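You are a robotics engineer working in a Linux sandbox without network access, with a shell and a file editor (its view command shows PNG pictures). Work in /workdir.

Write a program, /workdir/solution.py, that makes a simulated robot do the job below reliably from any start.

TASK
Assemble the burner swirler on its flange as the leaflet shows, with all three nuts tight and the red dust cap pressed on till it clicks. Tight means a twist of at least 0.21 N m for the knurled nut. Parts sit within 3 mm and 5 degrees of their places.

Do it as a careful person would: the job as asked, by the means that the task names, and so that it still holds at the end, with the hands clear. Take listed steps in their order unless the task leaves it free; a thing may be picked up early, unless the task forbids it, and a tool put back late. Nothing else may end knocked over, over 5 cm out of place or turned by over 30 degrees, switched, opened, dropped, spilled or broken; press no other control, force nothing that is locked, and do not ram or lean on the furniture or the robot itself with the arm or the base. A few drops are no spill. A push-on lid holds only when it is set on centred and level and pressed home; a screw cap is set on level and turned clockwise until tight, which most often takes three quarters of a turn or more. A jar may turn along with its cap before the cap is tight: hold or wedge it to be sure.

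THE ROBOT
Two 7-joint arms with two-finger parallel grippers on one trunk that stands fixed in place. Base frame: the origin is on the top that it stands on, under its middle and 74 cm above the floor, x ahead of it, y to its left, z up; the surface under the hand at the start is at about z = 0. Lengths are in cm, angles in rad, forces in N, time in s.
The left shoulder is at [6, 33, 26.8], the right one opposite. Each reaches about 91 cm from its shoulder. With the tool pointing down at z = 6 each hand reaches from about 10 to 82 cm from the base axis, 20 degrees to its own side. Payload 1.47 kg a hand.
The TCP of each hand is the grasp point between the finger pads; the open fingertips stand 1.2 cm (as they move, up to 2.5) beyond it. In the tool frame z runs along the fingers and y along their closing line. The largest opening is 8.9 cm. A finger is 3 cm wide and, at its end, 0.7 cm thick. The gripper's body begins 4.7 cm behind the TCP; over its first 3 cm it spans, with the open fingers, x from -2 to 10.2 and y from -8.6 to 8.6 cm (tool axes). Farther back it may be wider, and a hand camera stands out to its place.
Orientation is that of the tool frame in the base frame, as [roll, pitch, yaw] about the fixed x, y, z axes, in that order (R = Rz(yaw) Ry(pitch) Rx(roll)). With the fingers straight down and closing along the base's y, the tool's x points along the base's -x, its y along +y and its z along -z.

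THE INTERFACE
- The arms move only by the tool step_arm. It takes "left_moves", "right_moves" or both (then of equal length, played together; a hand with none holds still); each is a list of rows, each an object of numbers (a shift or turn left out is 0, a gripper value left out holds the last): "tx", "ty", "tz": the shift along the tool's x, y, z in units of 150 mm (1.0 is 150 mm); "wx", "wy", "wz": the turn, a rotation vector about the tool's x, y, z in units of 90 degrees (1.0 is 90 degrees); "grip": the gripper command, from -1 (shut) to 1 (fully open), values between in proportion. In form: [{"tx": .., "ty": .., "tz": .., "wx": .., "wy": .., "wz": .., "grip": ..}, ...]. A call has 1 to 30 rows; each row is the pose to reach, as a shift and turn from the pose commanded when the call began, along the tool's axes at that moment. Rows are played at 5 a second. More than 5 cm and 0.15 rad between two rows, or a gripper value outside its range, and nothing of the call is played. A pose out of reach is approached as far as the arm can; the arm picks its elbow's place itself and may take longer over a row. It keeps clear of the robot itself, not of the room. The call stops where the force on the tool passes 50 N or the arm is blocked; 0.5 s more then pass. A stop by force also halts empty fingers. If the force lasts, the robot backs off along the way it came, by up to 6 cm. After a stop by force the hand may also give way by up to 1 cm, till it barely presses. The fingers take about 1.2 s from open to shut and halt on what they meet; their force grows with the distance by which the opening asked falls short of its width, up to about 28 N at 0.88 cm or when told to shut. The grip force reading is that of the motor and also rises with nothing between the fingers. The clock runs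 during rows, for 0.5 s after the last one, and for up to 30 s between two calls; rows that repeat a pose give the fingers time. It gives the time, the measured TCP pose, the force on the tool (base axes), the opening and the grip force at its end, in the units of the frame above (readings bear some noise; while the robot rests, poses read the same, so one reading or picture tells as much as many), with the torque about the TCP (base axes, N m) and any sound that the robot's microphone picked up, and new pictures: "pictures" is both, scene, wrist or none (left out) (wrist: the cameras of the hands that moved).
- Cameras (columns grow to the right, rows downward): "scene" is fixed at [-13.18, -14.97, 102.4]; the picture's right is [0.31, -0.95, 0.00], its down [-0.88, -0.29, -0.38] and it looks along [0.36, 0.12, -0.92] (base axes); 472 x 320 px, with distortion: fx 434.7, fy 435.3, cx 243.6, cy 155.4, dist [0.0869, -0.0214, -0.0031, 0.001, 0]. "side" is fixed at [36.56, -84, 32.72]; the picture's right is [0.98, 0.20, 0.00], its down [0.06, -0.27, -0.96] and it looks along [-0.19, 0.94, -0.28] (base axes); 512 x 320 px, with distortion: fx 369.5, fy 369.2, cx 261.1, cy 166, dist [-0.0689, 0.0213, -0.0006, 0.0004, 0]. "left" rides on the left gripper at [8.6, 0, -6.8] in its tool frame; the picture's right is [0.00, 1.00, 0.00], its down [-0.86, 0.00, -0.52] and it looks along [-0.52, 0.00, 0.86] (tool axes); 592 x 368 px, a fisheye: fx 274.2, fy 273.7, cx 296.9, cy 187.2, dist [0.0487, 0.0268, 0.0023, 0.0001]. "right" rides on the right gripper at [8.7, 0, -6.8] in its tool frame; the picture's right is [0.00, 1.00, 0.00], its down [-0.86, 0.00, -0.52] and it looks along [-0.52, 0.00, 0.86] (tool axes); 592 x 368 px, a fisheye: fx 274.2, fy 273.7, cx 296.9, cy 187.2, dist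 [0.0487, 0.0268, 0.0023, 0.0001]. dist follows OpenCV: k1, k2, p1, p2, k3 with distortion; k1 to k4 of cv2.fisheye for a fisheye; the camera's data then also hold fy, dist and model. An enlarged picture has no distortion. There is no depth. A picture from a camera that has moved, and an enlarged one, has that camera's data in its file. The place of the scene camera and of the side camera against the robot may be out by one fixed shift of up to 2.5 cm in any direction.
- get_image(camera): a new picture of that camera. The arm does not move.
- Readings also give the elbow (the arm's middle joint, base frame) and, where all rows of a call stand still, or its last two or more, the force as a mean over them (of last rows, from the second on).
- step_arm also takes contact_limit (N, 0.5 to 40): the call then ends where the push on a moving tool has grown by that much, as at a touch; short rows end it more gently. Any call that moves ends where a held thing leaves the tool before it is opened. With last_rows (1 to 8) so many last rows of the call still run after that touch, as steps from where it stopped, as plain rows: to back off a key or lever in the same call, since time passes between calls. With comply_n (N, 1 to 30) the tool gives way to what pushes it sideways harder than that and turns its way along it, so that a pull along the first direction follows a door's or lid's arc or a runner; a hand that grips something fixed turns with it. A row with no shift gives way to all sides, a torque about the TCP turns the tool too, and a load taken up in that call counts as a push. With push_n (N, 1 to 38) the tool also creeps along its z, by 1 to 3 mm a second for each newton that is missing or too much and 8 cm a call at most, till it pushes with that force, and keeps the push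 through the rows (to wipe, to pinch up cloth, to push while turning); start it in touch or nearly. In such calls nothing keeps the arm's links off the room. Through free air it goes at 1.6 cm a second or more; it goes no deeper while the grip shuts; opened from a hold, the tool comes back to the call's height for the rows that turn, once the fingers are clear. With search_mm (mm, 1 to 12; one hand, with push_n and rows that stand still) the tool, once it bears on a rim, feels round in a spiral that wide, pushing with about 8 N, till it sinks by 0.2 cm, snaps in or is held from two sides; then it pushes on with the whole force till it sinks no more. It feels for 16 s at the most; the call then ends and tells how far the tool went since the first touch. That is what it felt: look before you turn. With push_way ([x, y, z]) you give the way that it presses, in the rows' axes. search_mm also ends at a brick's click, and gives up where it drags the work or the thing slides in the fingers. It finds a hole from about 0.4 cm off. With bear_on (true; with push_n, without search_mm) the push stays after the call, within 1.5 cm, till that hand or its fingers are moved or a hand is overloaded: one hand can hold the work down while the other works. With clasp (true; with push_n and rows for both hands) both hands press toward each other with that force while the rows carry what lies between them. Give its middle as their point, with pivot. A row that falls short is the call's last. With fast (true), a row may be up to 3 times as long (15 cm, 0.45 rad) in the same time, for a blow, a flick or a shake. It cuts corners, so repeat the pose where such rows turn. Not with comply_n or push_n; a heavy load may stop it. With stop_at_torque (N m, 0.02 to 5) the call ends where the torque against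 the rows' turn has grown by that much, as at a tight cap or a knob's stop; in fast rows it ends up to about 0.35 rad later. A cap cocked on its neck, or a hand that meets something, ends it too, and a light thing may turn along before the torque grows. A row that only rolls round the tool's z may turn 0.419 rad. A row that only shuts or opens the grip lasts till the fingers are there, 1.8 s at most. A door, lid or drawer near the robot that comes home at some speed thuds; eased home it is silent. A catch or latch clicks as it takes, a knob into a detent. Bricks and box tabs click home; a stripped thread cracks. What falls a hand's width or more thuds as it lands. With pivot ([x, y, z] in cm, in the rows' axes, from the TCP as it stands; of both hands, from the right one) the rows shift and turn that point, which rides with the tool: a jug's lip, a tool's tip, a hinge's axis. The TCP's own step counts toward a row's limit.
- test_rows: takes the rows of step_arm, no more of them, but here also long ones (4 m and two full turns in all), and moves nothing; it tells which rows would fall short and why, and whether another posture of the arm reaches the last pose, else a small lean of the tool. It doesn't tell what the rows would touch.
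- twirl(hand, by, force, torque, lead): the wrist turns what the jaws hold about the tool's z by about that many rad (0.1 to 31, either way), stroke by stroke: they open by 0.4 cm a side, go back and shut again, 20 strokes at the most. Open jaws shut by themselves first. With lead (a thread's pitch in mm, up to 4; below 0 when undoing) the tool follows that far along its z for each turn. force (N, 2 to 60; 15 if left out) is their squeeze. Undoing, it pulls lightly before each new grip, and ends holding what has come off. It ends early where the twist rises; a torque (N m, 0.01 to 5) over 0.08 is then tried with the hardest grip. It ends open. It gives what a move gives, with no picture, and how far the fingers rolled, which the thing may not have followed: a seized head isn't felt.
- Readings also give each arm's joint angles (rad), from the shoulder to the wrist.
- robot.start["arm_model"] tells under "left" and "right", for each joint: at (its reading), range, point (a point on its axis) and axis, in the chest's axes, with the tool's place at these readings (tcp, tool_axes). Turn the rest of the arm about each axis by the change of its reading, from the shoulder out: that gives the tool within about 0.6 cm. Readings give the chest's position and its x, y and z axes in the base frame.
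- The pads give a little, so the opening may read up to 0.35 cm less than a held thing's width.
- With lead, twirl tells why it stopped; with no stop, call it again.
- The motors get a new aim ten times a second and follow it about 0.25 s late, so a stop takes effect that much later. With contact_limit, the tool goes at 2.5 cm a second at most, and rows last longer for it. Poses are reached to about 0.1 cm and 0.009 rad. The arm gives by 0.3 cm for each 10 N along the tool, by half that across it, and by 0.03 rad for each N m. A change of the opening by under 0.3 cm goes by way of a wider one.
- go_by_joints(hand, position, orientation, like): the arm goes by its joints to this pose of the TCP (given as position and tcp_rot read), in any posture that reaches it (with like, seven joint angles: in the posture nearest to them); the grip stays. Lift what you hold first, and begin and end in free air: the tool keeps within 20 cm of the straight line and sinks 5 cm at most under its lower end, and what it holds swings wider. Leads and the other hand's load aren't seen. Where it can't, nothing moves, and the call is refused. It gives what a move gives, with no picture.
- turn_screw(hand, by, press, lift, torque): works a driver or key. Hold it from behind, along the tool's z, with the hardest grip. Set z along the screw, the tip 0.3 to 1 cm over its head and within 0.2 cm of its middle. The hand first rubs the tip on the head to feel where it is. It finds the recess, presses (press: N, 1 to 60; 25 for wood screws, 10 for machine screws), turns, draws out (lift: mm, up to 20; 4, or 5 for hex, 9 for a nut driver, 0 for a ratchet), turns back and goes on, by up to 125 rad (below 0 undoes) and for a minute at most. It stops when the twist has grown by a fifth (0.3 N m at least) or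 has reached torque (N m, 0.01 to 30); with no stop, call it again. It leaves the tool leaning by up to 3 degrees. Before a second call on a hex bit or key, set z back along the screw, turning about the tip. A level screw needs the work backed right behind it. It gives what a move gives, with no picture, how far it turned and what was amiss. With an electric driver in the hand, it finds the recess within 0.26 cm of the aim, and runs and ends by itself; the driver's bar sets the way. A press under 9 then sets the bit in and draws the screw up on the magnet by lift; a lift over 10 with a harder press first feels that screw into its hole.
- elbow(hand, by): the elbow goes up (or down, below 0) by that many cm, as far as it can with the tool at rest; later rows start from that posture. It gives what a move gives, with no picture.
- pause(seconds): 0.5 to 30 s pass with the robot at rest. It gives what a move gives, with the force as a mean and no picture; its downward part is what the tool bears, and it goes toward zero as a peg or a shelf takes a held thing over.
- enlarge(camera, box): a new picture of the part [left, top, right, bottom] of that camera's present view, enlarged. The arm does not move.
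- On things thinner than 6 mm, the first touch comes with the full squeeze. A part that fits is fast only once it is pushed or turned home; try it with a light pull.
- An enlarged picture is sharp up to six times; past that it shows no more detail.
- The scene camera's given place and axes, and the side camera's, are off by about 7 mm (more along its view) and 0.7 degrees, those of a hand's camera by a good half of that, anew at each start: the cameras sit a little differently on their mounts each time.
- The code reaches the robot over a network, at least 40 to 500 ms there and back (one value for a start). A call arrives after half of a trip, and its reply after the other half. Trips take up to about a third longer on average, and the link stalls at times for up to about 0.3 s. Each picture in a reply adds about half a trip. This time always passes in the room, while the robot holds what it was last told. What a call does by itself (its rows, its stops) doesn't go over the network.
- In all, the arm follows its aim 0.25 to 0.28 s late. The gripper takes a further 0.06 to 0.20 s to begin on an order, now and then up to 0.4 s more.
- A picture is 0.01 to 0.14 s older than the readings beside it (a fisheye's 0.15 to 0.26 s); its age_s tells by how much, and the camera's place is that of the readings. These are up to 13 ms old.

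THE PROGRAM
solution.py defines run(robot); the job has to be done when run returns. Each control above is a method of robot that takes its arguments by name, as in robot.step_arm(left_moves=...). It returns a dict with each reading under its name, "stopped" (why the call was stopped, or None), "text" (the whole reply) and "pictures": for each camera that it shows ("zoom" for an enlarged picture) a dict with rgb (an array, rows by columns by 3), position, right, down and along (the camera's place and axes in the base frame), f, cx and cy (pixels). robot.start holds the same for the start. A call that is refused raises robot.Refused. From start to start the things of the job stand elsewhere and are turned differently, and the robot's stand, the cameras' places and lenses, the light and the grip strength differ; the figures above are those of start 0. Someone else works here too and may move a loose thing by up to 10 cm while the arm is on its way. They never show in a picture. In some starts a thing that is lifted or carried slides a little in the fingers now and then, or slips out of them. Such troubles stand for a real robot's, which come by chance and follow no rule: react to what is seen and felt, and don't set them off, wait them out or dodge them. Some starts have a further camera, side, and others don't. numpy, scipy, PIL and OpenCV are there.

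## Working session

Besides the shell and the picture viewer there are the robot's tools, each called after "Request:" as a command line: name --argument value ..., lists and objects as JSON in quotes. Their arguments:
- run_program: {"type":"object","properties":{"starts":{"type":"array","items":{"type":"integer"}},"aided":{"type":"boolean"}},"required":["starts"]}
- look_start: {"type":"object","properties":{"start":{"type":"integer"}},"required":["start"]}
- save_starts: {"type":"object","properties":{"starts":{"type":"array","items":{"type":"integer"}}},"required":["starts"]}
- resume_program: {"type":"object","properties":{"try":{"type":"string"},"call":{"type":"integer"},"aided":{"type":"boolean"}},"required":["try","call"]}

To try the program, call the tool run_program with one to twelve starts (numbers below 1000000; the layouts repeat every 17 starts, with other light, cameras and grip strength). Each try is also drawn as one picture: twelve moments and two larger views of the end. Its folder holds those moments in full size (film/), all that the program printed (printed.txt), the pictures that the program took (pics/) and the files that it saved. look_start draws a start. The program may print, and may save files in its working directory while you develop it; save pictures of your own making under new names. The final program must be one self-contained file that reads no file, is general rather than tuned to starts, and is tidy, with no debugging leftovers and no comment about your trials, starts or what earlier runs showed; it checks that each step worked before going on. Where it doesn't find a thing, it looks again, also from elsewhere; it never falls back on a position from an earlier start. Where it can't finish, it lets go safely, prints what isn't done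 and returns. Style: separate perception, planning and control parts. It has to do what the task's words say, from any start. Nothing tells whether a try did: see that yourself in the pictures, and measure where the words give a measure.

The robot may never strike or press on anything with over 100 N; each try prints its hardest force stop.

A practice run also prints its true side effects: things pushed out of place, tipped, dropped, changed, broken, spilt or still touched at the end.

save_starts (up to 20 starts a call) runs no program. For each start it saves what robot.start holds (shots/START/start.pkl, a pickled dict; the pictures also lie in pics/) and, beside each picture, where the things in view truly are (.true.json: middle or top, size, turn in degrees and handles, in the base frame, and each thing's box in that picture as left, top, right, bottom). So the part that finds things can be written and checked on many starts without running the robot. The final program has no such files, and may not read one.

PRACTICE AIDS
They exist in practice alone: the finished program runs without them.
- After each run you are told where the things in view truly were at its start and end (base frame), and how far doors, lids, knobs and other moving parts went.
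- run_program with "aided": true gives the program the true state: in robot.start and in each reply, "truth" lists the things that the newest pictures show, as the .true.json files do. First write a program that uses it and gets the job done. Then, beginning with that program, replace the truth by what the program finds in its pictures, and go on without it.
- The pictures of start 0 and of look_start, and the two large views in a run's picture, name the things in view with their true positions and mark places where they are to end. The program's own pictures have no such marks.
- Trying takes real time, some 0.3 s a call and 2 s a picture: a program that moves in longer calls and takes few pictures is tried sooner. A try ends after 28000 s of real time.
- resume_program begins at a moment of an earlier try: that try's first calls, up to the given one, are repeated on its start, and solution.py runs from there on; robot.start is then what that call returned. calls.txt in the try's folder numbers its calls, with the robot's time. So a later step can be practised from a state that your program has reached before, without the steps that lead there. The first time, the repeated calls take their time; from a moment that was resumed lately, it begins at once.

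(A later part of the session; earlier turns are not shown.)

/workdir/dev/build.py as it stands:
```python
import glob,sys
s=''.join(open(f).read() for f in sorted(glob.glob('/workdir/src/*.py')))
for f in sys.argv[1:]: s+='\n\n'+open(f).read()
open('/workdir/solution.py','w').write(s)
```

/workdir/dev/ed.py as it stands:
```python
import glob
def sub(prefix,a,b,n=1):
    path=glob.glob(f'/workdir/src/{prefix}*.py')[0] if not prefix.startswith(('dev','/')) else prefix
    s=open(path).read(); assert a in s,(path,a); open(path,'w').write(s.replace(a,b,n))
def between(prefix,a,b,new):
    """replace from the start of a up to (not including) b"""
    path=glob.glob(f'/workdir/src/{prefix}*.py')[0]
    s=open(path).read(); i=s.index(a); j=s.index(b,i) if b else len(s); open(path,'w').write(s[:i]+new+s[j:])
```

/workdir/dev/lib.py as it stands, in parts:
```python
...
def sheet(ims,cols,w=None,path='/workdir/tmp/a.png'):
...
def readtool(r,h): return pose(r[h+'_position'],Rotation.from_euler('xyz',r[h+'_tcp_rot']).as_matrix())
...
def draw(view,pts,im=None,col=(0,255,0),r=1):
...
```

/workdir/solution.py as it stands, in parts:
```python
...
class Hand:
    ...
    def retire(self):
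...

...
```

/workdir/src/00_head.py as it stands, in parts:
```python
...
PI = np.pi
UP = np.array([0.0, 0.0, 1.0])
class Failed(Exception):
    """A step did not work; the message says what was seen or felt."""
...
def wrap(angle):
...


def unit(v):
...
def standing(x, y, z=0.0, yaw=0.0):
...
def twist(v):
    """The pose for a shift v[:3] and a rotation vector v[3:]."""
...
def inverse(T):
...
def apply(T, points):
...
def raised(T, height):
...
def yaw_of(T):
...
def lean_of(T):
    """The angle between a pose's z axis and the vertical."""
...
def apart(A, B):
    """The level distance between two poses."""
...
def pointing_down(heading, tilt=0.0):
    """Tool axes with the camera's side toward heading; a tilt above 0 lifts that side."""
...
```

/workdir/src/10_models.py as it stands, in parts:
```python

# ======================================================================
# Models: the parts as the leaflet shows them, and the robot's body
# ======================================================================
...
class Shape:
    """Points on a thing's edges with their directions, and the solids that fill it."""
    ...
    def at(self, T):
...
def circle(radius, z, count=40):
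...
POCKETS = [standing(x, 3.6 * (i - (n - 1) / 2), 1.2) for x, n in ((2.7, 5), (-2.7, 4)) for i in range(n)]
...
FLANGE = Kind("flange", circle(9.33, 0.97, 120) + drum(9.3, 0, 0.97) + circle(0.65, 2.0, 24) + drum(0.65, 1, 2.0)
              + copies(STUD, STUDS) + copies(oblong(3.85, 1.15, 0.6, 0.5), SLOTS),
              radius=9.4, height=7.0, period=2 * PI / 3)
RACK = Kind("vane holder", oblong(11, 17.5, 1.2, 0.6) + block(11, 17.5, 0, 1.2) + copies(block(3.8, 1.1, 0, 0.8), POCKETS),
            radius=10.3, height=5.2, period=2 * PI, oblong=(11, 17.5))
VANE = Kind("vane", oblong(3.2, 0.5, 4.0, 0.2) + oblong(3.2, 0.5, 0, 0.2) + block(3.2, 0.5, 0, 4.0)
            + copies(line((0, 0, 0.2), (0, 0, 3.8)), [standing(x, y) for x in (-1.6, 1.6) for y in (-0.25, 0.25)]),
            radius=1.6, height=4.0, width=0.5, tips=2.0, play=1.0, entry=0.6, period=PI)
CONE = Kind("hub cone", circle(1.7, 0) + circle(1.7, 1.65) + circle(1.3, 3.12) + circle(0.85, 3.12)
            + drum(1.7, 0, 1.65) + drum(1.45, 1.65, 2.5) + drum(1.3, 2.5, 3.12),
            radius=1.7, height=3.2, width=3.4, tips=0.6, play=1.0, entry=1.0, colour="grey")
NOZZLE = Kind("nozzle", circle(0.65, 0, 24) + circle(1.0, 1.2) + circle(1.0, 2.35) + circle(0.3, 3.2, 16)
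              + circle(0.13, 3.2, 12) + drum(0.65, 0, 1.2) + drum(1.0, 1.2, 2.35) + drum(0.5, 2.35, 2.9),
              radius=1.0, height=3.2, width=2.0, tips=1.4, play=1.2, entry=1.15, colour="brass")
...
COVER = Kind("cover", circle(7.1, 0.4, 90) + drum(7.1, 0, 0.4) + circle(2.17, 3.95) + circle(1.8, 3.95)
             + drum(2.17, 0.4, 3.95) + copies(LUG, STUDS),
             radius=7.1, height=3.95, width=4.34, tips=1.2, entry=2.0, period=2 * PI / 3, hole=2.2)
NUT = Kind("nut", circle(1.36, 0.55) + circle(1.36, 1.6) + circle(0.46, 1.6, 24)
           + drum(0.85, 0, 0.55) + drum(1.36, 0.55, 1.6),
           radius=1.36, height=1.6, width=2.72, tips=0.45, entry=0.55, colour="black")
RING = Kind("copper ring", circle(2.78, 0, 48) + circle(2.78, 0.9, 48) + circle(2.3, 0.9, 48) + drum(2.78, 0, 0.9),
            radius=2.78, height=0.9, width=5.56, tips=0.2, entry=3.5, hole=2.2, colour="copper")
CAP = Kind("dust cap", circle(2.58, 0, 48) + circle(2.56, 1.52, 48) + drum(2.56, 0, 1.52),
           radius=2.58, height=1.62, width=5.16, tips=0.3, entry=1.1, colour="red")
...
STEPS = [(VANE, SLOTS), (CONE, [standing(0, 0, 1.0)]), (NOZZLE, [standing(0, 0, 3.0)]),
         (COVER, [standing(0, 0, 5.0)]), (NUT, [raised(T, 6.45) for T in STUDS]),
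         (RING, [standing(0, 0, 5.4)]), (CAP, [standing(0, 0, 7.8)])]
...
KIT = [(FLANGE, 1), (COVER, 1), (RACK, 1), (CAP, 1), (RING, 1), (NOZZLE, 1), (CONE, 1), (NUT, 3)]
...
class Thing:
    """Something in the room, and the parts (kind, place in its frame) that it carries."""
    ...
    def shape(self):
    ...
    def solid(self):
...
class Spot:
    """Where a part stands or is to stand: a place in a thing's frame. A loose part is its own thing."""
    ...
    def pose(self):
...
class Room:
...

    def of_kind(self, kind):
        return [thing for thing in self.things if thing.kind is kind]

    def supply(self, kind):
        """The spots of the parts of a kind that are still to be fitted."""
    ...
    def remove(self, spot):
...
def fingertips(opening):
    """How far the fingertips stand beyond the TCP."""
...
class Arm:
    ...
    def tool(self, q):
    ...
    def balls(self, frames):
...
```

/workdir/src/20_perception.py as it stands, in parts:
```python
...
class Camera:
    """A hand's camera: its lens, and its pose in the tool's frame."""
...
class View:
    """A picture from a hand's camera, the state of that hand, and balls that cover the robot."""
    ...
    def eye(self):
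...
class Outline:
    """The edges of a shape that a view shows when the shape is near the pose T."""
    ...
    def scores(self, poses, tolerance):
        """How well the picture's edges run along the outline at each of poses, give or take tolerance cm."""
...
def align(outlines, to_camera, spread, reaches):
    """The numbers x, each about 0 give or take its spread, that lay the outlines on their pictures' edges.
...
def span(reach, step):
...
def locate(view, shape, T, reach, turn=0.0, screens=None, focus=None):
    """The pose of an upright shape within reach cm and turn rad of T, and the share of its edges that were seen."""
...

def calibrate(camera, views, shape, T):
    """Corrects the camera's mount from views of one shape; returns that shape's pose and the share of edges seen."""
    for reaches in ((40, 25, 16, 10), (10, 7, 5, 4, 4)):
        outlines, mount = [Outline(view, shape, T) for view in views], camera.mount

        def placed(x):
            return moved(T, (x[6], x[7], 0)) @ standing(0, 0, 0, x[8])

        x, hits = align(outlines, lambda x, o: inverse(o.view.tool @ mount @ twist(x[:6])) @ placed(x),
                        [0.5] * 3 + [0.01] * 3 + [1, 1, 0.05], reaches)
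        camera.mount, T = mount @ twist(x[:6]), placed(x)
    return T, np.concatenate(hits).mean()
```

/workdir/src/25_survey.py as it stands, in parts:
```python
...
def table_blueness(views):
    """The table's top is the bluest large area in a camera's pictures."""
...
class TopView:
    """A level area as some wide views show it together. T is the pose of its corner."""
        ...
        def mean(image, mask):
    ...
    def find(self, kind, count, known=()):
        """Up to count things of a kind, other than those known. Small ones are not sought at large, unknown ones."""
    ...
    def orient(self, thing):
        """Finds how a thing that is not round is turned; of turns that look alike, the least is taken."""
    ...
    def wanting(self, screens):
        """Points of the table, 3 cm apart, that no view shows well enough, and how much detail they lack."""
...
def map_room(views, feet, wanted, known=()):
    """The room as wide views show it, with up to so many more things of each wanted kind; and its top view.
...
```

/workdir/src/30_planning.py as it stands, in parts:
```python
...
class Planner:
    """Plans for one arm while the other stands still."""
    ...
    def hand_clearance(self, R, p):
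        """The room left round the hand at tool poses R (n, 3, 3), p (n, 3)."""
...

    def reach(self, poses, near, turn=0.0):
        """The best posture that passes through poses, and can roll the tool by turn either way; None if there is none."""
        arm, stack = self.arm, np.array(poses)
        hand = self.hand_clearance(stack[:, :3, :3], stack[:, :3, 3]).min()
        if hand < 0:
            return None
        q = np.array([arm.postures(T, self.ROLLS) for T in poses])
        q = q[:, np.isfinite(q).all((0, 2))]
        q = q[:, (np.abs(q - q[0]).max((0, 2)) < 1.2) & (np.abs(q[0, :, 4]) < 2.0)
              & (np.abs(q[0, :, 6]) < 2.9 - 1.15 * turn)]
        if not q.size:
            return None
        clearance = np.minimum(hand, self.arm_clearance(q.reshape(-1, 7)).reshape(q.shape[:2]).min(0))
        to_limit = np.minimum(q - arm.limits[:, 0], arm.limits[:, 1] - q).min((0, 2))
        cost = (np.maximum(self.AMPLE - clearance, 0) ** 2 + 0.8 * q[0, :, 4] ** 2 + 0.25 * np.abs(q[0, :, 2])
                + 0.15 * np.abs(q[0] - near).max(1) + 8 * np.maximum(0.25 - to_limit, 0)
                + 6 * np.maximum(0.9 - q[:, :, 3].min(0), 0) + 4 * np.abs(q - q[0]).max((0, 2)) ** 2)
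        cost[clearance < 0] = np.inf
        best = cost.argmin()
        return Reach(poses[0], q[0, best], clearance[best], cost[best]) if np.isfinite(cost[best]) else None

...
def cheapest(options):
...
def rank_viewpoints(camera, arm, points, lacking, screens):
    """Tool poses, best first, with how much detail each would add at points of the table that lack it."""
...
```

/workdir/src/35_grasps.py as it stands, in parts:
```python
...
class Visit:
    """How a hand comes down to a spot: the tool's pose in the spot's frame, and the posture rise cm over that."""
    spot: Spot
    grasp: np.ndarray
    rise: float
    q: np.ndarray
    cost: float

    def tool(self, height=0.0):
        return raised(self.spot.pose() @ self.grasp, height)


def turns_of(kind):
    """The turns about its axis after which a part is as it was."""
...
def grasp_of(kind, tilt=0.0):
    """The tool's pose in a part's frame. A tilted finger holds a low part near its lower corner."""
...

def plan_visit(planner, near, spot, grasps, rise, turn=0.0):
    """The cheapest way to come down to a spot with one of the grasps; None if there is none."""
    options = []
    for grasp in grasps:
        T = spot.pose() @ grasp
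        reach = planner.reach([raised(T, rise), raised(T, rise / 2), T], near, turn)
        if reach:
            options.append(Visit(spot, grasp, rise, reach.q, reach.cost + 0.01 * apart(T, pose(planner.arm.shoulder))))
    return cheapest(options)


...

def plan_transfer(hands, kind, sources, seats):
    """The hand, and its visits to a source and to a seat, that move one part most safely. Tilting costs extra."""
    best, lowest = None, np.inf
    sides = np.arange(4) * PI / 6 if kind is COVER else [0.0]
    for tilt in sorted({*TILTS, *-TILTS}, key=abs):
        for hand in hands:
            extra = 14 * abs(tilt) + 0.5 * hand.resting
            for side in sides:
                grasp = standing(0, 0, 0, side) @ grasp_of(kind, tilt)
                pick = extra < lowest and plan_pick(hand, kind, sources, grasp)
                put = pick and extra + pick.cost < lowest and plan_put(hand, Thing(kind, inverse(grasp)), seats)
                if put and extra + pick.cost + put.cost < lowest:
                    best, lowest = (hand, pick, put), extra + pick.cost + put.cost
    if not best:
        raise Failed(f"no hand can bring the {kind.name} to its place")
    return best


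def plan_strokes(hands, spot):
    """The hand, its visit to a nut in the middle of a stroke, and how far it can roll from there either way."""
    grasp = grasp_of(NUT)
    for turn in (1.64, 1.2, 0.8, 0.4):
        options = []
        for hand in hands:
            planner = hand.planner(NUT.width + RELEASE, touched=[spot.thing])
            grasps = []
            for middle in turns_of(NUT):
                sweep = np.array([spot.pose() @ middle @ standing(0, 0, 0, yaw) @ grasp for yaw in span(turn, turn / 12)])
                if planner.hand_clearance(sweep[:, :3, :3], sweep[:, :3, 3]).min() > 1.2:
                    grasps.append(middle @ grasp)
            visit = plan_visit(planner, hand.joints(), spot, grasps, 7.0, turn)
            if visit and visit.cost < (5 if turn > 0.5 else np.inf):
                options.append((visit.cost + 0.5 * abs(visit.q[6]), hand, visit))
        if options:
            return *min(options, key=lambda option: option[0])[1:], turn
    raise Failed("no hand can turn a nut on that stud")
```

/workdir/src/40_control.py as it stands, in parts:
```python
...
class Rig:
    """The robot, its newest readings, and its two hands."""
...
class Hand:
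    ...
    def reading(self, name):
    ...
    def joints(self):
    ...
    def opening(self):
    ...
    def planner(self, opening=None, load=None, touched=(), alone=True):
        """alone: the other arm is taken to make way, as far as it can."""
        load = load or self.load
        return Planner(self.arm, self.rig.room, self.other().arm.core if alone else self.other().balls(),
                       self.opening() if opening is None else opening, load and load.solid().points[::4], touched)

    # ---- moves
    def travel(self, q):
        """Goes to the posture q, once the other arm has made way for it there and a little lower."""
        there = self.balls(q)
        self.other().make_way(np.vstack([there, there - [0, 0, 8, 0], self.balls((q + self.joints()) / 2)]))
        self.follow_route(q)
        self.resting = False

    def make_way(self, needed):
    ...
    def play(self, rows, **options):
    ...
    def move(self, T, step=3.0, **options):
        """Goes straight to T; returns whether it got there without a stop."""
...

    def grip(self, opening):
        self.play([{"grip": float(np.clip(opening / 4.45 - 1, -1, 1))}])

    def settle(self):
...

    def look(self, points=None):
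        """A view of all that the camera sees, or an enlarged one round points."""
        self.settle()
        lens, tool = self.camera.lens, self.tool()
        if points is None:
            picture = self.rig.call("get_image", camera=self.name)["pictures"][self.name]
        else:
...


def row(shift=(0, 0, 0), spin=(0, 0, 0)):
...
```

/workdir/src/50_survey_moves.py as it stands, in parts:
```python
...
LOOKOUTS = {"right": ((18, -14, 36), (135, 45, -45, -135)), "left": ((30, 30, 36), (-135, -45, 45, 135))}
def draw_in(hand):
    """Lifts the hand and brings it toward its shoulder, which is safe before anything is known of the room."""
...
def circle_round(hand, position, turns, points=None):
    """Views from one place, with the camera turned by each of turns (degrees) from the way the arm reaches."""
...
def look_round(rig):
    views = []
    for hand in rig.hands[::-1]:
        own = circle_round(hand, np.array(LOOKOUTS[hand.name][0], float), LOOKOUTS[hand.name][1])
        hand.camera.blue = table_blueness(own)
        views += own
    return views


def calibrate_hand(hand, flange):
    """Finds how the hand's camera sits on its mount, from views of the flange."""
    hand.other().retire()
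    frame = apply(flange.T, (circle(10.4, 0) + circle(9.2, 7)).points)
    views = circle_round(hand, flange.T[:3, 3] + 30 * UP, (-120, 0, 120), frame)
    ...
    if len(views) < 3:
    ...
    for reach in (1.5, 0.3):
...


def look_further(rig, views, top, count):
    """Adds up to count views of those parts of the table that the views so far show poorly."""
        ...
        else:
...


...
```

```bash
cd /workdir/dev && python3 - <<'E'
from ed import *
sub('40','''        """alone: the other arm is taken to make way, as far as it can."""
        load = load or self.load
        return Planner(self.arm, self.rig.room, self.other().arm.core if alone else self.other().balls(),
                       self.opening() if opening is None else opening, load and load.solid().points[::4], touched)
''','''        """alone: the other arm is taken to make way, which it does once the room is mapped."""
        room, other, load = self.rig.room, self.other(), load or self.load
        return Planner(self.arm, room, other.arm.core if alone and room.mapped() else other.balls(),
                       self.opening() if opening is None else opening, load and load.solid().points[::4], touched)
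''')
sub('40','''        self.other().make_way(np.vstack([there, there - [0, 0, 8, 0], self.balls((q + self.joints()) / 2)]))
''','''        if self.rig.room.mapped():
            self.other().make_way(np.vstack([there, there - [0, 0, 8, 0], self.balls((q + self.joints()) / 2)]))
''')
sub('10','''    def of_kind(self''','''    def mapped(self):
        return self.table is not None

    def of_kind(self''')
sub('40','''    def grip(self, opening):''','''    def lift(self, height, step=3.0, **options):
        """Goes straight up, or down for a height below 0."""
        return self.move(raised(self.aim, height), step, **options)

    def centre(self, T):
        """Works off what the tool is level off T."""
        for _ in range(4):
            self.settle()
            miss = (T - self.tool())[:3, 3] * [1, 1, 0]
            if np.linalg.norm(miss) < 0.05:
                break
            self.move(pose(self.aim[:3, 3] + (1 if np.linalg.norm(miss) > 0.2 else 0.7) * miss, T[:3, :3]), 1.0)

    def height_over(self, T):
        return self.tool()[2, 3] - T[2, 3]

    def grip(self, opening):''')
sub('40','''    def look(self, points=None):''','''    def screens(self, thing):
        """All that may hide a thing from the camera."""
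        others = [other for other in self.rig.room.things + self.rig.feet if other is not thing and apart(other.T, thing.T) < 30]
        solids = sum((other.solid() for other in others), Shape())
        return solids + self.load.solid().at(self.tool()) if self.load and self.load is not thing else solids

    def look(self, points=None):''')
sub('35','''    """How a hand comes down to a spot: the tool's pose in the spot's frame, and the posture rise cm over that."""
    spot: Spot
    grasp: np.ndarray
''','''    """How a hand comes down to a spot: the tool's pose on the part, turned; and the posture rise cm over that."""
    spot: Spot
    turn: np.ndarray
    grasp: np.ndarray
''')
sub('35',"self.spot.pose() @ self.grasp, height","self.spot.pose() @ self.turn @ self.grasp, height")
between('35','def plan_visit(','def plan_transfer(','''def plan_visit(planner, near, spot, turns, grasp, rise, roll=0.0):
    """The cheapest way to come down to a spot with the grasp, turned by one of turns; None if there is none."""
    options = []
    for turn in turns:
        T = spot.pose() @ turn @ grasp
        reach = planner.reach([raised(T, rise), raised(T, rise / 2), T], near, roll)
        if reach:
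            options.append(Visit(spot, turn, grasp, rise, reach.q, reach.cost + 0.01 * apart(T, pose(planner.arm.shoulder))))
    return cheapest(options)


def plan_pick(hand, kind, spots, grasp):
    return cheapest(plan_visit(hand.planner(kind.width + kind.play, touched=[spot.thing]), hand.joints(),
                               spot, turns_of(kind), grasp, kind.height - kind.tips + 5) for spot in spots)


def plan_put(hand, load, spots):
    """load: the part, with its pose in the tool's frame."""
    return cheapest(plan_visit(hand.planner(load.kind.width + RELEASE, load, [spot.thing]), hand.joints(),
                               spot, turns_of(load.kind), inverse(load.T), OVER_FLANGE - spot.pose()[2, 3]) for spot in spots)


''')
between('35','def plan_strokes(',None,'''def plan_strokes(hands, spot):
    """The hand, its visit to a nut in the middle of a stroke, and how far it can roll from there either way."""
    grasp = grasp_of(NUT)
    for roll in (1.64, 1.2, 0.8, 0.4):
        options = []
        for hand in hands:
            planner = hand.planner(NUT.width + RELEASE, touched=[spot.thing])
            sweeps = [(turn, np.array([spot.pose() @ turn @ standing(0, 0, 0, yaw) @ grasp for yaw in span(roll, roll / 12)]))
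                      for turn in turns_of(NUT)]
            turns = [turn for turn, sweep in sweeps if planner.hand_clearance(sweep[:, :3, :3], sweep[:, :3, 3]).min() > 1.2]
            visit = plan_visit(planner, hand.joints(), spot, turns, grasp, 6.0, roll)
            if visit and visit.cost < (5 if roll > 0.5 else np.inf):
                options.append((visit.cost + 0.5 * abs(visit.q[6]) + 0.5 * hand.resting, hand, visit))
        if options:
            return *min(options, key=lambda option: option[0])[1:], roll
    raise Failed("no hand can turn a nut on that stud")


def plan_press(hands, spot):
    """The hand, and its visit, that bring the shut fingertips down on the middle of the cap."""
    grasp = pose((0, 0, CAP.height + fingertips(0)), pointing_down(0))
    visits = [(plan_visit(hand.planner(0.0, touched=[spot.thing]), hand.joints(), spot, turns_of(CAP), grasp, 5.0), hand)
              for hand in hands]
    options = [(visit.cost + 0.5 * hand.resting, hand, visit) for visit, hand in visits if visit]
    if not options:
        raise Failed("no hand can press on the cap")
    return min(options, key=lambda option: option[0])[1:]
''')
sub('30','''    def reach(self, poses, near, turn=0.0):''','''    def reach(self, poses, near, roll=0.0):''')
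sub('30',"roll the tool by turn either way","roll the tool that far either way")
sub('30',"2.9 - 1.15 * turn","2.9 - 1.15 * roll")
sub('50',"    hand.other().retire()\n    frame","    frame")
between('50','def look_further(',None,'''def look_further(rig, views, count):
    """Adds up to count views of those parts of the table that the views so far show poorly."""
    room = rig.room
    screens = sum((foot.solid() for foot in rig.feet), room.fixtures)
    for _ in range(count):
        points, lacking = TopView(views, room.table, room.size, 0.6, room.fixtures).wanting(screens)
        ranked = [(gain, T, hand) for hand in rig.hands if not hand.load
                  for gain, T in rank_viewpoints(hand.camera, hand.arm, points, lacking, screens) if gain > 25]
        for _, T, hand in sorted(ranked, key=lambda entry: -entry[0]):
            if hand.visit(T):
                views.append(hand.look())
                break
        else:
            return


def survey(rig):
    """Maps the room, calibrates both cameras and finds the things of the job."""
    for hand in rig.hands:
        draw_in(hand)
    views = look_round(rig)
    rig.room, top = map_room(views, rig.feet, KIT[:1])
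    if not rig.room.things:
        raise Failed("the flange was not found")
    flange = rig.room.things[0]
    for hand in rig.hands:
        calibrate_hand(hand, flange)
    rig.room, top = map_room(views, rig.feet, [], [flange])
    look_further(rig, views, 5)
    rig.room, top = map_room(views, rig.feet, KIT[1:], [flange])
    for thing in rig.room.things[1:]:
        if thing.kind is RACK:
            thing.carries = [(VANE, pocket) for pocket in POCKETS]
        if thing.kind.period:
            top.orient(thing)


def search(rig, kind, near):
    """Looks for one more thing of a kind: from over the pose near, then from all round. Returns it and the top view."""
    room, views = rig.room, []

    def from_near():
        hand = min((hand for hand in rig.hands if not hand.load), key=lambda hand: apart(near, pose(hand.arm.shoulder)))
        out = (near[:3, 3] - hand.arm.shoulder) * [1, 1, 0]
        place = hand.arm.shoulder * [1, 1, 0] + unit(out) * np.clip(np.linalg.norm(out) - 6, 22, 55) + 30 * UP
        views.extend(circle_round(hand, place, (135, 45, -45, -135)))

    for look in (from_near, lambda: views.extend(look_round(rig)), lambda: look_further(rig, views, 5)):
        look()
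        if views:
            top = TopView(views, room.table, room.size, 0.3, room.fixtures)
            for thing in top.find(kind, 1, room.things + rig.feet):
                return thing, top
    raise Failed(f"the {kind.name} was not found")


def find_again(rig, thing):
    """Finds a thing that is no longer where it was."""
    rig.room.things.remove(thing)
    try:
        found, top = search(rig, thing.kind, thing.T)
    finally:
        rig.room.things.append(thing)
    thing.T = found.T if thing.kind.oblong else pose(found.T[:3, 3], thing.T[:3, :3])
    if thing.kind.period:
        top.orient(thing)
''')
sub('50','''    for hand in rig.hands[::-1]:
        own = circle_round(hand, np.array(LOOKOUTS[hand.name][0], float), LOOKOUTS[hand.name][1])
        hand.camera.blue = table_blueness(own)
        views += own''','''    for hand in rig.hands[::-1]:
        own = [] if hand.load else circle_round(hand, np.array(LOOKOUTS[hand.name][0], float), LOOKOUTS[hand.name][1])
        hand.camera.blue = hand.camera.blue or table_blueness(own)
        views += own''')
sub('20','''def calibrate(camera''','''def locate_loosely(view, shape, T, screens=None):
    """The pose of a held shape that may have slid or tipped between the pads from T, and the share of edges seen."""
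    pivot = view.tool @ standing(0, 0, fingertips(view.opening) - 0.7)

    def shifted(base, x):
        return pivot @ twist(x) @ inverse(pivot) @ base

    for reach, step in ((1.0, 0.2), (0.24, 0.08)):
        poses = np.array([shifted(T, (dx, 0, dz, 0, pitch, 0)) for dx in span(0.8 * reach, step)
                          for dz in span(1.5 * reach, step) for pitch in span(0.6 * reach, 0.5 * step)])
        T = poses[Outline(view, shape, T, screens).scores(poses, step).argmax()]
    to_camera = inverse(view.eye())
    x, (hits,) = align([Outline(view, shape, T, screens)], lambda x, _: to_camera @ shifted(T, x),
                       (0.3, 0.1, 0.3, 0.01, 0.1, 0.01), (12, 8, 5, 4))
    return shifted(T, x), hits.mean()


def calibrate(camera''')
sub('00','''# ======================================================================
# Geometry''','''class Missing(Failed):
    """A thing is not where it was last seen."""

    def __init__(self, thing):
        super().__init__(f"the {thing.kind.name} is not where it was")
        self.thing = thing


# ======================================================================
# Geometry''')
E
cat > ../src/60_skills.py <<'E'


# ======================================================================
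# Control: taking, fitting, tightening and pressing
# ======================================================================

CLEAR = 0.5         # the share of a thing's edges that a picture must show
PITCH = 0.125       # of the studs' thread
NUT_RUN = 0.85      # how far a nut goes down from where it is set on
TIGHT = 0.23        # N m, with a margin for the reading's noise


def frame_round(T, radius, height):
    return apply(T, (circle(radius, 0, 12) + circle(radius, height, 12)).points)


def sight(hand, view, spot, reach):
    """Corrects the pose of a spot's thing from a view of the spot."""
    thing = spot.thing
    hidden = hand.load and hand.load.kind is COVER
    turn = 0.0 if hidden or not thing.kind.period else reach / thing.kind.radius
    focus = spot.place[:3, 3] + 2 * UP if thing.carries and not hidden else None
    T, quality = locate(view, thing.shape(), thing.T, reach, turn, hand.screens(thing), focus)
    if quality < CLEAR:
        raise Missing(thing)
    thing.T = T


def sight_load(hand, view):
    """Corrects the pose of the held part from a view of it."""
    load, kind = hand.load, hand.load.kind
    if hand.opening() < kind.width - 0.38:
        raise Failed(f"the {kind.name} has left the fingers")
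    expected = view.tool @ load.T
    T, quality = locate(view, kind.shape, expected, 0.14, 0.01 * bool(kind.period))
    if quality < CLEAR or apart(T, expected) > 0.15:
        T, quality = locate_loosely(view, kind.shape, expected)
    if quality < CLEAR:
        raise Failed(f"the {kind.name} does not show clearly in the fingers")
    load.T = inverse(view.tool) @ T


def come_down(hand, visit, kind, opening):
    """Brings the open fingers round a part, with one look from over it and one from just above."""
    spot = visit.spot
    size = kind.radius + (2.5 if spot.thing.carries or kind is COVER else 0.3)
    hand.grip(opening)
    hand.travel(visit.q)
    sight(hand, hand.look(frame_round(spot.pose(), size + 1, kind.height)), spot, 1.0)
    above = kind.height - kind.tips + 1.0
    if not hand.move(visit.tool(above), 0.6, contact_limit=6):
        raise Missing(spot.thing)
    sight(hand, hand.look(frame_round(spot.pose(), size, kind.height)), spot, 0.4)
    hand.centre(visit.tool())
    hand.lift(-hand.height_over(visit.tool()), 0.35, contact_limit=5)
    if hand.height_over(visit.tool()) > 0.3:
        raise Missing(spot.thing)


def take(hand, visit, kind):
    come_down(hand, visit, kind, kind.width + kind.play)
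    hand.grip(0)
    if not -0.38 < hand.opening() - kind.width < 0.3:
        raise Missing(visit.spot.thing)
    hand.load = Thing(kind, inverse(hand.tool()) @ visit.spot.pose())
    hand.load.T[1, 3] = 0
    hand.rig.room.remove(visit.spot)
    hand.lift(1.5, 0.75)
    hand.lift(visit.rise - 1.5)


def line_up(hand, visit, reach):
    """Corrects a visit from one picture of the held part and its seat."""
    kind = hand.load.kind
    size = 10.0 if kind is COVER else kind.radius + 0.5
    view = hand.look(np.vstack([frame_round(hand.tool() @ hand.load.T, size, kind.height),
                                frame_round(visit.spot.pose(), 4.0 + reach, 1.0)]))
    sight_load(hand, view)
    visit.grasp = inverse(hand.load.T)
    sight(hand, view, visit.spot, reach)


def push_home(hand, visit):
    """Lowers the held part onto its seat; returns whether it got there."""
    for force in (6, 12) + (22,) * (hand.load.kind is CAP):
        hand.lift(-hand.height_over(visit.tool()) - 0.1 - 0.03 * (force - 6), 0.2, contact_limit=force)
        hand.settle()
        if hand.height_over(visit.tool()) < 0.15:
            return True
    return False


def put(hand, seats):
    """Fits the held part to one of seats, lets it go and checks it; returns that seat."""
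    kind = hand.load.kind
    visit = plan_put(hand, hand.load, seats)
    if not visit:
        raise Failed(f"the {hand.name} hand cannot bring the {kind.name} to its place")
    hand.travel(visit.q)
    line_up(hand, visit, 1.0)
    hand.move(visit.tool(kind.entry + 0.6), 0.6, contact_limit=6)
    line_up(hand, visit, 0.3)
    hand.centre(visit.tool())
    if not push_home(hand, visit):
        raise Failed(f"the {kind.name} does not go into its place")
    hand.grip(kind.width + RELEASE)
    hand.load = None
    hand.lift(visit.rise)
    visit.spot.thing.carries.append((kind, visit.spot.place))
    check_seated(hand, visit.spot, kind)
    return visit.spot


def check_seated(hand, spot, kind, depth=0.0):
    """Checks in a picture that a part stands at a spot of the flange, or depth cm under it."""
    expected = raised(spot.pose(), -depth)
    others = Thing(FLANGE, spot.thing.T, [entry for entry in spot.thing.carries if entry[1] is not spot.place])
    view = hand.look(frame_round(expected, 9.5 if kind is COVER else kind.radius + 0.5, kind.height))
    T, quality = locate(view, kind.shape, expected, 0.4, 0.03 * bool(kind.period), others.solid())
    if quality < CLEAR or apart(T, expected) > 0.25:
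        raise Failed(f"the {kind.name} does not sit in its place")


def turn_nut(hand, angle, step, drop=0.0, **options):
    """Rolls the tool clockwise by angle, in rows of about step rad, going down by drop; returns the stop, if any."""
    count = int(np.ceil(abs(angle) / step - 1e-6))
    stopped = hand.play([row((0, 0, drop * i / count), (0, 0, angle * i / count)) for i in range(1, count + 1)], **options)["stopped"]
    hand.aim = hand.tool() if stopped else hand.aim @ standing(0, 0, drop, angle)
    return stopped


def tighten(rig, spot):
    """Runs a nut down its stud, stroke by stroke, and tightens it till it bears the twist that is asked for."""
    hand, visit, roll = plan_strokes(rig.hands, spot)
    come_down(hand, visit, NUT, NUT.width + RELEASE)
    low = visit.tool(0.1 - NUT_RUN)

    def stroke(angle, step, torque):
        turn_nut(hand, -roll - wrap(yaw_of(low) - yaw_of(hand.aim)) + 0, 0.41, hand.aim[2, 3] - low[2, 3])
        hand.centre(pose(low[:3, 3], hand.aim[:3, :3]))
        hand.grip(0)
        if abs(hand.opening() - NUT.width) > 0.38:
            raise Failed("the nut is not between the fingers")
        stopped = turn_nut(hand, angle, step, 0.04 + PITCH * angle / (2 * PI), stop_at_torque=torque)
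        hand.grip(NUT.width + RELEASE)
        return bool(stopped) and "torque" in stopped

    for _ in range(int(1.5 * PI * NUT_RUN / PITCH / roll)):
        if stroke(2 * roll, 0.41, 0.12):
            break
    else:
        raise Failed("the nut turns without coming tight")
    for _ in range(6):
        for _ in range(2):
            stroke(min(2 * roll, 1.64), 0.41, 0.32)
        if stroke(0.6, 0.03, TIGHT):
            break
    else:
        raise Failed("the nut does not bear the twist that is asked for")
    turn_nut(hand, -wrap(yaw_of(low) - yaw_of(hand.aim)), 0.41)
    hand.lift(visit.rise)
    check_seated(hand, spot, NUT, NUT_RUN)
    rig.room.remove(spot)
    spot.thing.carries.append((NUT, raised(spot.place, -NUT_RUN)))


def press_cap(rig, spot):
    """Presses the cap home with the shut fingertips."""
    hand, visit = plan_press(rig.hands, spot)
    hand.grip(0)
    hand.travel(visit.q)
    hand.move(visit.tool(1.5), 0.6, contact_limit=6)
    hand.lift(-hand.height_over(visit.tool()) - 1.0, 0.1, contact_limit=25)
    hand.settle()
    hand.lift(visit.rise)
    check_seated(hand, spot, CAP)
E
cat > ../src/70_job.py <<'E'


# ======================================================================
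# The job
# ======================================================================

def back_off(hand):
    """Takes a hand that is down among the parts straight up, clear of them."""
    if not hand.load and hand.opening() < 8 and hand.reading("finger_force") > 5:
        hand.grip(hand.opening() + RELEASE)
    foot = hand.aim[2, 3] - 7
    if foot < OVER_FLANGE:
        hand.lift(min(OVER_FLANGE - foot, 7), 1.5)


def fit_one(rig, kind, seats):
    """Fits one part to one of seats; returns that seat."""
    flange = seats[0].thing
    for _ in range(6):
        hand = next((hand for hand in rig.hands if hand.load), None)
        try:
            if not hand:
                if not rig.room.supply(kind):
                    rig.room.things.append(search(rig, kind, flange.T)[0])
                hand, pick, _ = plan_transfer(rig.hands, kind, rig.room.supply(kind), seats)
                take(hand, pick, kind)
            return put(hand, seats)
        except Missing as trouble:
            print(f"{trouble}; looking for it")
            back_off(hand)
            find_again(rig, trouble.thing)
    raise Failed(f"the {kind.name} could not be fitted")


def assemble(rig):
    survey(rig)
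    flange = rig.room.of_kind(FLANGE)[0]
    for kind, places in STEPS:
        seats = [Spot(flange, place) for place in places]
        while seats:
            seat = fit_one(rig, kind, seats)
            seats.remove(seat)
            if kind is NUT:
                tighten(rig, seat)
            if kind is CAP:
                press_cap(rig, seat)
    for hand in rig.hands:
        hand.make_way(np.array([[*flange.T[:3, 3] + z * UP, 12] for z in (5, 15)]))


def run(robot):
    rig = Rig(robot)
    try:
        assemble(rig)
    except Failed as trouble:
        print(f"Not done: {trouble}.")
E
cat > f_trace.py <<'E'
_real_run=run
def run(robot):
    import pickle,time,traceback,sys
    G=globals(); log=[]; rigs=[]; truth={}; t0=time.time()
    np.set_printoptions(precision=2,suppress=True,linewidth=200)
    def say(*a): print('%6.1f'%rigs[0].readings['clock'] if rigs else '',*a,flush=True)
    def caller(k=2):
        f=sys._getframe(k); n=[]
        while f and len(n)<4:
            if f.f_code.co_name not in('wrapped','<listcomp>','<genexpr>','<lambda>'): n.append(f.f_code.co_name)
            f=f.f_back
        return n
    def wrap_(owner,name,after,before=None):
        real=G[name] if owner is None else getattr(owner,name)
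        def wrapped(*a,**k):
            if before: before(*a,**k)
            r=real(*a,**k); after(r,*a,**k); return r
        if owner is None: G[name]=wrapped
        else: setattr(owner,name,wrapped)
    nothing=lambda *a,**k:None
    wrap_(Rig,'__init__',lambda r,s,*a:rigs.append(s))
    last={}
    def on_call(r,s,control,**a):
        last['n']=last.get('n',0)+1
        if r.get('truth'): last['truth']=r['truth']
        if r.get('heard'): say('HEARD',r['heard'],control,'call',last['n'])
        if r.get('stopped') and 'contact_limit' not in a and 'stop_at_torque' not in a: say('STOPPED',control,r['stopped'][:150])
        if r.get('pictures'): last['pic']=list(r['pictures'].values())[0]
    wrap_(Rig,'call',on_call)
    def on_look(v,hand,points=None):
        v.index=len(log); pic={k:x for k,x in last['pic'].items() if k!='rgb'}
        pic['jpg']=cv2.imencode('.jpg',last['pic']['rgb'][:,:,::-1],[1,97,cv2.IMWRITE_JPEG_SAMPLING_FACTOR,cv2.IMWRITE_JPEG_SAMPLING_FACTOR_444])[1]
        log.append(dict(pic=pic,hand=hand.name,tool=v.tool,opening=v.opening,mount=hand.camera.mount,blue=hand.camera.blue,robot=v.robot,by=caller(),call=last['n'],
            things=[(t.kind.name,t.T,[(k.name,p) for k,p in t.carries]) for t in hand.rig.room.things],load=hand.load and (hand.load.kind.name,hand.load.T),truth=last.get('truth'),fits=[],
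            table=(hand.rig.room.table,hand.rig.room.size),clock=hand.rig.readings['clock']))
    wrap_(Hand,'look',on_look)
    def on_locate(r,view,shape,T,*a,**k):
        by=caller()
        if by[0]=='calibrate_hand': return
        d=(r[0]-T)[:3,3]; dy=wrap(yaw_of(r[0])-yaw_of(T))
        log[view.index]['fits'].append((by[0],T,r[0],r[1]))
        say('  see #%d %s/%s q=%.2f d=%s yaw %.3f lean %.3f'%(view.index,by[0],by[1],r[1],d,dy,lean_of(r[0])))
    wrap_(None,'locate',on_locate); wrap_(None,'locate_loosely',on_locate)
    wrap_(None,'calibrate',lambda r,c,*a:say('calibrated q=%.2f'%r[1],r[0][:2,3]))
    def state(rig):
        return dict(table=rig.room.table,size=rig.room.size,clutter=rig.room.clutter,fixtures=(rig.room.fixtures.drums,rig.room.fixtures.blocks),call=last['n'],
          things=[(t.kind.name,t.T,[(k.name,p) for k,p in t.carries]) for t in rig.room.things],cams={h.name:(h.camera.mount,h.camera.blue) for h in rig.hands},readings={k:v for k,v in rig.readings.items() if k not in('pictures','truth')})
    states=[]
    def on_survey(r,rig): say('survey',[(t.kind.name.split()[-1],t.T[:2,3].round(1).tolist()) for t in rig.room.things])
    wrap_(None,'survey',on_survey)
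    wrap_(None,'plan_transfer',lambda r,hands,kind,*a:say('== %s: %s at %s tilt %.0f heading %.0f cost %.1f %.1f call %d'%(kind.name,r[0].name,r[1].spot.pose()[:2,3],np.degrees(np.arcsin(r[1].grasp[2,0])),np.degrees(yaw_of(r[1].tool())),r[1].cost,r[2].cost,last['n'])),
          lambda hands,*a:states.append(state(hands[0].rig)))
    wrap_(None,'plan_strokes',lambda r,*a:say('== tighten: %s roll %.1f cost %.1f call %d'%(r[0].name,r[2],r[1].cost,last['n'])))
    def on_centre(r,h,T):
        if caller()[0]!='stroke': say('  centred',(h.tool()-T)[:2,3],'calls',last['n']-last['c'])
    wrap_(Hand,'centre',on_centre,lambda *a:last.update(c=last['n']))
    def on_lift(r,h,height,step=3,**k):
        if 'contact_limit' in k: say('  %s by %.2f limit %s ->'%(caller()[0],height,k['contact_limit']),'ok' if r else 'stop',h.tool()[:3,3],'F',h.reading('force'))
    wrap_(Hand,'lift',on_lift)
    wrap_(None,'push_home',lambda r,h,v:say('  home' if r else '  NOT HOME','over %.2f'%h.height_over(v.tool()),'off',(h.tool()-v.tool())[:2,3],'F',h.reading('force'),'w',h.opening()))
    wrap_(Hand,'grip',lambda r,h,w:say('  shut',h.opening(),h.reading('finger_force')) if w==0 and caller()[0]!='stroke' else None)
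    def on_turn(r,h,angle,step,drop=0,**k):
        if k: say('  stroke %.2f/%.2f lim %.2f turned %.2f'%(angle,step,k['stop_at_torque'],(last['yaw']-yaw_of(h.tool())+.3)%(2*PI)-.3),'STOP' if r else '',h.tool()[:3,3],'F',h.reading('force'),'M %.2f w %.2f'%(h.reading('moment')[2],h.opening()))
    wrap_(None,'turn_nut',on_turn,lambda h,*a,**k:last.update(yaw=yaw_of(h.tool())))
    def on_fail(r,s,*a): say('FAILED-RAISED',s,caller())
    Failed.__init__=(lambda real:lambda s,*a:(real(s,*a),on_fail(None,s))[0])(Exception.__init__)
    try: _real_run(robot)
    except Exception: traceback.print_exc(file=sys.stdout)
    finally:
        pickle.dump(dict(start={k:v for k,v in robot.start.items()},log=log,states=states),open('trace.pkl','wb'))
        say('END calls %d pictures %d cpu %.0f real %.0f'%(last['n'],len(log),time.process_time(),time.time()-t0))
E
cd .. && python3 dev/build.py dev/f_trace.py && python3 -c "import solution"
```

```text
(no output)
```

Request:
run_program --starts '[15]' --aided true

```text
start 15: the program ran to its end; ended at 236 s after 147 calls; force stops 0; side effects: bs vane2 is still touched; picture: runs/021_start15/film.png
truly, at the start (base frame, cm): burner flange middle [35.2, 16.3, 3.5], turned -74.0 degrees; swirl vane middle [40.3, 47.0, 3.2], turned -16.0 degrees; swirl vane middle [39.3, 43.5, 3.2], turned -16.0 degrees; swirl vane middle [38.3, 40.1, 3.2], turned -16.0 degrees; swirl vane middle [37.4, 36.6, 3.2], turned -16.0 degrees; swirl vane middle [36.4, 33.1, 3.2], turned -16.0 degrees; swirl vane middle [34.6, 46.7, 3.2], turned -16.0 degrees; swirl vane middle [33.6, 43.3, 3.2], turned -16.0 degrees; swirl vane middle [32.7, 39.8, 3.2], turned -16.0 degrees; swirl vane middle [31.7, 36.3, 3.2], turned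 -16.0 degrees; hub cone middle [23.2, 52.8, 1.6], turned 40.0 degrees; fuel nozzle middle [40.4, 59.6, 1.6], turned 179.0 degrees; outlet cover middle [19.1, -7.4, 2.0], turned 97.0 degrees; copper seal ring middle [32.1, 59.2, 0.5], turned -84.0 degrees; knurled nut middle [16.6, 11.8, 0.8], turned -52.0 degrees; knurled nut middle [47.1, -20.3, 0.8], turned 122.0 degrees
truly, at the end (base frame, cm): burner flange middle [35.2, 16.3, 3.5], turned -74.0 degrees; swirl vane middle [40.3, 47.0, 3.2], turned -16.0 degrees; swirl vane middle [34.9, 11.1, 3.0], turned -53.0 degrees; swirl vane middle [37.3, 20.9, 3.6], turned -73.0 degrees; swirl vane middle [37.4, 36.6, 3.2], turned -16.0 degrees; swirl vane middle [36.4, 33.1, 3.2], turned -16.0 degrees; swirl vane middle [34.6, 46.7, 3.2], turned -16.0 degrees; swirl vane middle [33.6, 43.3, 3.2], turned -16.0 degrees; swirl vane middle [32.7, 39.8, 3.2], turned -16.0 degrees; swirl vane middle [31.7, 36.3, 3.2], turned -16.0 degrees; hub cone middle [23.2, 52.8, 1.6], turned 40.0 degrees; fuel nozzle middle [40.4, 59.6, 1.6], turned 179.0 degrees; outlet cover middle [19.1, -7.4, 2.0], turned 97.0 degrees; copper seal ring middle [32.1, 59.2, 0.5], turned -84.0 degrees; knurled nut middle [16.6, 11.8, 0.8], turned -52.0 degrees; knurled nut middle [47.1, -20.3, 0.8], turned 122.0 degrees
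ent/survey q=0.84 d=[-0.16 -0.14  0.  ] yaw 0.013 lean 0.000
 148.8 survey [('flange', [35.2, 16.3]), ('cover', [20.1, -7.2]), ('holder', [35.5, 40.9]), ('cap', [34.8, -29.2]), ('ring', [32.1, 59.3]), ('nozzle', [40.2, 59.6]), ('cone', [23.1, 52.7]), ('nut', [47.7, -11.5]), ('nut', [47.1, -20.2]), ('nut', [16.5, 11.6])]
 148.8 == vane: left at [39.09 43.62] tilt 0 heading -15 cost 0.7 1.1 call 89
 161.7   see #27 sight/come_down q=0.98 d=[ 0.27 -0.1   0.  ] yaw -0.004 lean 0.000
 165.8   see #28 sight/come_down q=0.94 d=[-0.02  0.01  0.  ] yaw 0.001 lean 0.000
 170.5   centred [-0.03 -0.02] calls 4
 173.1   come_down by -2.95 limit 5 -> ok [39.3  43.59  5.76] F [-0.6 -0.6 -0.1]
 174.4   shut 0.5 20.7
 180.1   see #29 sight_load/line_up q=0.92 d=[-0.01  0.02  0.  ] yaw -0.002 lean 0.001
 180.1   see #29 sight/line_up q=0.90 d=[-0.07  0.    0.  ] yaw 0.008 lean 0.000
 186.3   see #30 sight_load/line_up q=0.92 d=[-0.01  0.02  0.  ] yaw -0.005 lean 0.002
 186.3   see #30 sight/line_up q=0.72 d=[0.   0.02 0.  ] yaw 0.006 lean 0.000
 194.0   centred [0.07 0.06] calls 7
 196.1   push_home by -1.25 limit 6 -> ok [34.87 11.13  5.53] F [-0.3  0.5  0.7]
 197.3   home over -0.02 off [0.01 0.  ] F [-0.3  0.2  0.4] w 0.5
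 201.4   see #31 check_seated/put q=0.99 d=[-0.01 -0.01  0.  ] yaw 0.014 lean 0.000
 201.4 == vane: left at [38.39 40.05] tilt 0 heading -15 cost 0.8 1.1 call 124
 207.2   see #32 sight/come_down q=0.99 d=[-0.   -0.01  0.  ] yaw -0.001 lean 0.000
 211.9   see #33 sight/come_down q=0.94 d=[-0.09  0.03  0.  ] yaw 0.002 lean 0.000
 214.6   centred [ 0.03 -0.02] calls 2
 217.1   come_down by -3.02 limit 5 -> ok [38.29 40.07  5.7 ] F [-0.5 -0.1 -0.8]
 218.4   shut 0.48 20.8
 223.7   see #34 sight_load/line_up q=1.00 d=[-0.02  0.08  0.  ] yaw -0.001 lean 0.001
 223.7   see #34 sight/line_up q=0.93 d=[ 0.06 -0.05  0.  ] yaw -0.006 lean 0.000
 229.9   see #35 sight_load/line_up q=1.00 d=[-0.01 -0.01  0.  ] yaw 0.001 lean 0.002
 229.9   see #35 sight/line_up q=0.96 d=[-0.02  0.05  0.  ] yaw 0.004 lean 0.000
 229.9   centred [-0.   -0.03] calls 0
 232.1   push_home by -1.37 limit 6 -> stop [37.26 20.99  6.02] F [-0.6  0.7  0.1]
 235.0   push_home by -0.80 limit 12 -> stop [37.33 20.94  6.04] F [0.2 2.1 1.8]
 236.2   NOT HOME over 0.54 off [ 0.04 -0.07] F [0.2 1.4 2. ] w 0.48
 236.2 FAILED-RAISED the vane does not go into its place ['put', 'fit_one', 'assemble', 'run']
Not done: the vane does not go into its place.
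 236.2 END calls 147 pictures 36 cpu 24 real 160
```

```bash
cd /workdir && tail -8 runs/021_start15/calls.txt | cut -c1-260; grep -h -A2 -E "want z" runs/007_start15/printed.txt | grep -E "insert|pause" | cut -c1-110 | head -20; cat >> dev/lib.py <<'E'
KINDS={k.name:k for k in (FLANGE,RACK,VANE,CONE,NOZZLE,COVER,NUT,RING,CAP)}
def trace(run,start=None):
    f=glob.glob(f'/workdir/runs/{run:03d}_start{start if start is not None else "*"}/trace.pkl')[0]
    return pickle.load(open(f,'rb'))
def things_of(l): return [Thing(KINDS[n],T,[(KINDS[k],p) for k,p in c]) for n,T,c in l]
def view_of(d,i):
    e=d['log'][i]; st=d['start']; h=e['hand']
    cam=Camera(st['pictures'][h],readtool(st,h)); cam.mount=e['mount']; cam.blue=e['blue']
    pic=dict(e['pic']); pic['rgb']=cv2.imdecode(pic['jpg'],1)[:,:,::-1]
    v=View(pic,cam,e['tool'],e['opening'],e['robot']); v.e=e; v.things=things_of(e['things']); v.load=e['load'] and Thing(KINDS[e['load'][0]],e['load'][1]); return v
def overlay(v,load=True):
    im=np.ascontiguousarray(v.rgb.astype(np.uint8))
    for by,T0,T,q in v.e['fits']:
        if by=='sight_load': sh=v.load.kind.shape
        else:
            c=[t for t in v.things if np.allclose(t.T,T0)]
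            sh=c[0].shape() if c and by!='check_seated' else [t for t in v.things if t.kind is FLANGE][0].carries[-1][0].shape
        o=Outline(v,sh,T); im=draw(v,apply(T,o.points),im,(0,255,0) if by!='sight_load' else (255,0,255),1.0)
    return im
E
cd dev && python3 -c "
from lib import *
d=trace(21); sheet([overlay(view_of(d,i)) for i in (29,30,35)],3)"
```

```text
140 223.9 s enlarge
141 228.6 s step_arm
142 229.9 s pause
143 230.1 s enlarge
144 232.1 s step_arm
145 233.3 s pause
146 235.0 s step_arm
147 236.2 s pause
insert     t=24.2 p=[38.28, 12.03, 6.17] rot=[-3.14, -0.003, -0.247] F=[0.6, 0.1, 0.2] M=[0.01, -0.07, 0.01] w
pause      t=25.5 p=[38.29, 11.95, 6.25] rot=[-3.14, -0.003, -0.247] F=[0.5, 2.0, 0.2] M=[0.09, -0.04, 0.0] w=
insert     t=47.2 p=[40.25, 15.0, 5.62] rot=[-3.138, -0.002, 0.442] F=[-1.0, 1.4, 1.1] M=[0.02, 0.02, 0.02] w=
pause      t=48.4 p=[40.25, 14.98, 5.62] rot=[-3.136, -0.002, 0.443] F=[0.1, 3.2, 0.4] M=[0.1, -0.01, 0.0] w=0
insert     t=70.3 p=[39.86, 18.58, 5.67] rot=[3.14, -0.002, -1.995] F=[0.2, 0.4, 0.7] M=[-0.04, 0.0, 0.03] w=0
pause      t=71.5 p=[39.86, 18.57, 5.67] rot=[3.14, -0.002, -1.995] F=[0.1, 0.1, 0.6] M=[-0.06, 0.02, 0.01] w=
insert     t=91.6 p=[37.4, 20.98, 6.27] rot=[-3.14, 0.005, -1.298] F=[-0.5, -0.1, 0.6] M=[-0.01, 0.05, 0.0] w=
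pause      t=92.8 p=[37.4, 20.98, 6.27] rot=[-3.14, 0.005, -1.298] F=[-0.3, -0.1, -0.1] M=[0.03, 0.02, -0.01] 
insert     t=112.3 p=[33.78, 21.23, 6.18] rot=[-3.138, -0.003, -0.602] F=[-0.2, -0.8, 0.0] M=[0.03, 0.02, 0.0]
pause      t=113.5 p=[33.77, 21.25, 6.18] rot=[3.138, -0.007, -0.6] F=[-0.6, 1.1, 0.5] M=[0.02, 0.02, 0.0] w=0
insert     t=134.1 p=[30.9, 19.17, 6.22] rot=[-3.14, 0.005, 0.094] F=[-0.8, 0.1, 1.6] M=[0.0, 0.02, -0.07] w=0
pause      t=135.3 p=[30.91, 19.17, 6.23] rot=[-3.14, 0.005, 0.094] F=[-2.8, -0.2, 1.6] M=[0.05, 0.08, 0.03] w
insert     t=157.9 p=[29.99, 15.67, 5.67] rot=[3.133, 0.002, 0.792] F=[0.2, 0.8, 1.0] M=[-0.03, 0.05, -0.01] w
pause      t=159.2 p=[29.99, 15.67, 5.67] rot=[3.133, 0.002, 0.792] F=[0.0, -0.5, 0.6] M=[-0.03, 0.02, -0.01] 
insert     t=180.9 p=[31.6, 12.46, 6.66] rot=[-3.138, -0.01, -1.648] F=[-0.6, -3.1, -1.8] M=[-0.07, -0.03, -0.
pause      t=182.1 p=[31.55, 12.5, 6.71] rot=[3.14, -0.005, -1.648] F=[1.6, -2.3, 1.2] M=[-0.1, -0.01, -0.03] 
insert     t=201.6 p=[34.8, 11.01, 6.31] rot=[3.141, 0.0, -0.949] F=[0.4, -0.9, -0.9] M=[-0.01, -0.04, 0.02] w
pause      t=202.8 p=[34.8, 11.01, 6.31] rot=[3.141, 0.0, -0.949] F=[-0.1, -0.6, 0.3] M=[0.03, 0.02, 0.04] w=0
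insert     t=224.8 p=[35.17, 16.29, 3.97] rot=[3.14, 0.0, 0.0] F=[-0.2, -0.5, 1.7] M=[0.02, 0.0, 0.0] w=3.37 g
pause      t=226.0 p=[35.17, 16.29, 3.97] rot=[3.14, 0.0, 0.0] F=[0.6, 0.1, -0.1] M=[0.07, -0.01, -0.03] w=3.3
```

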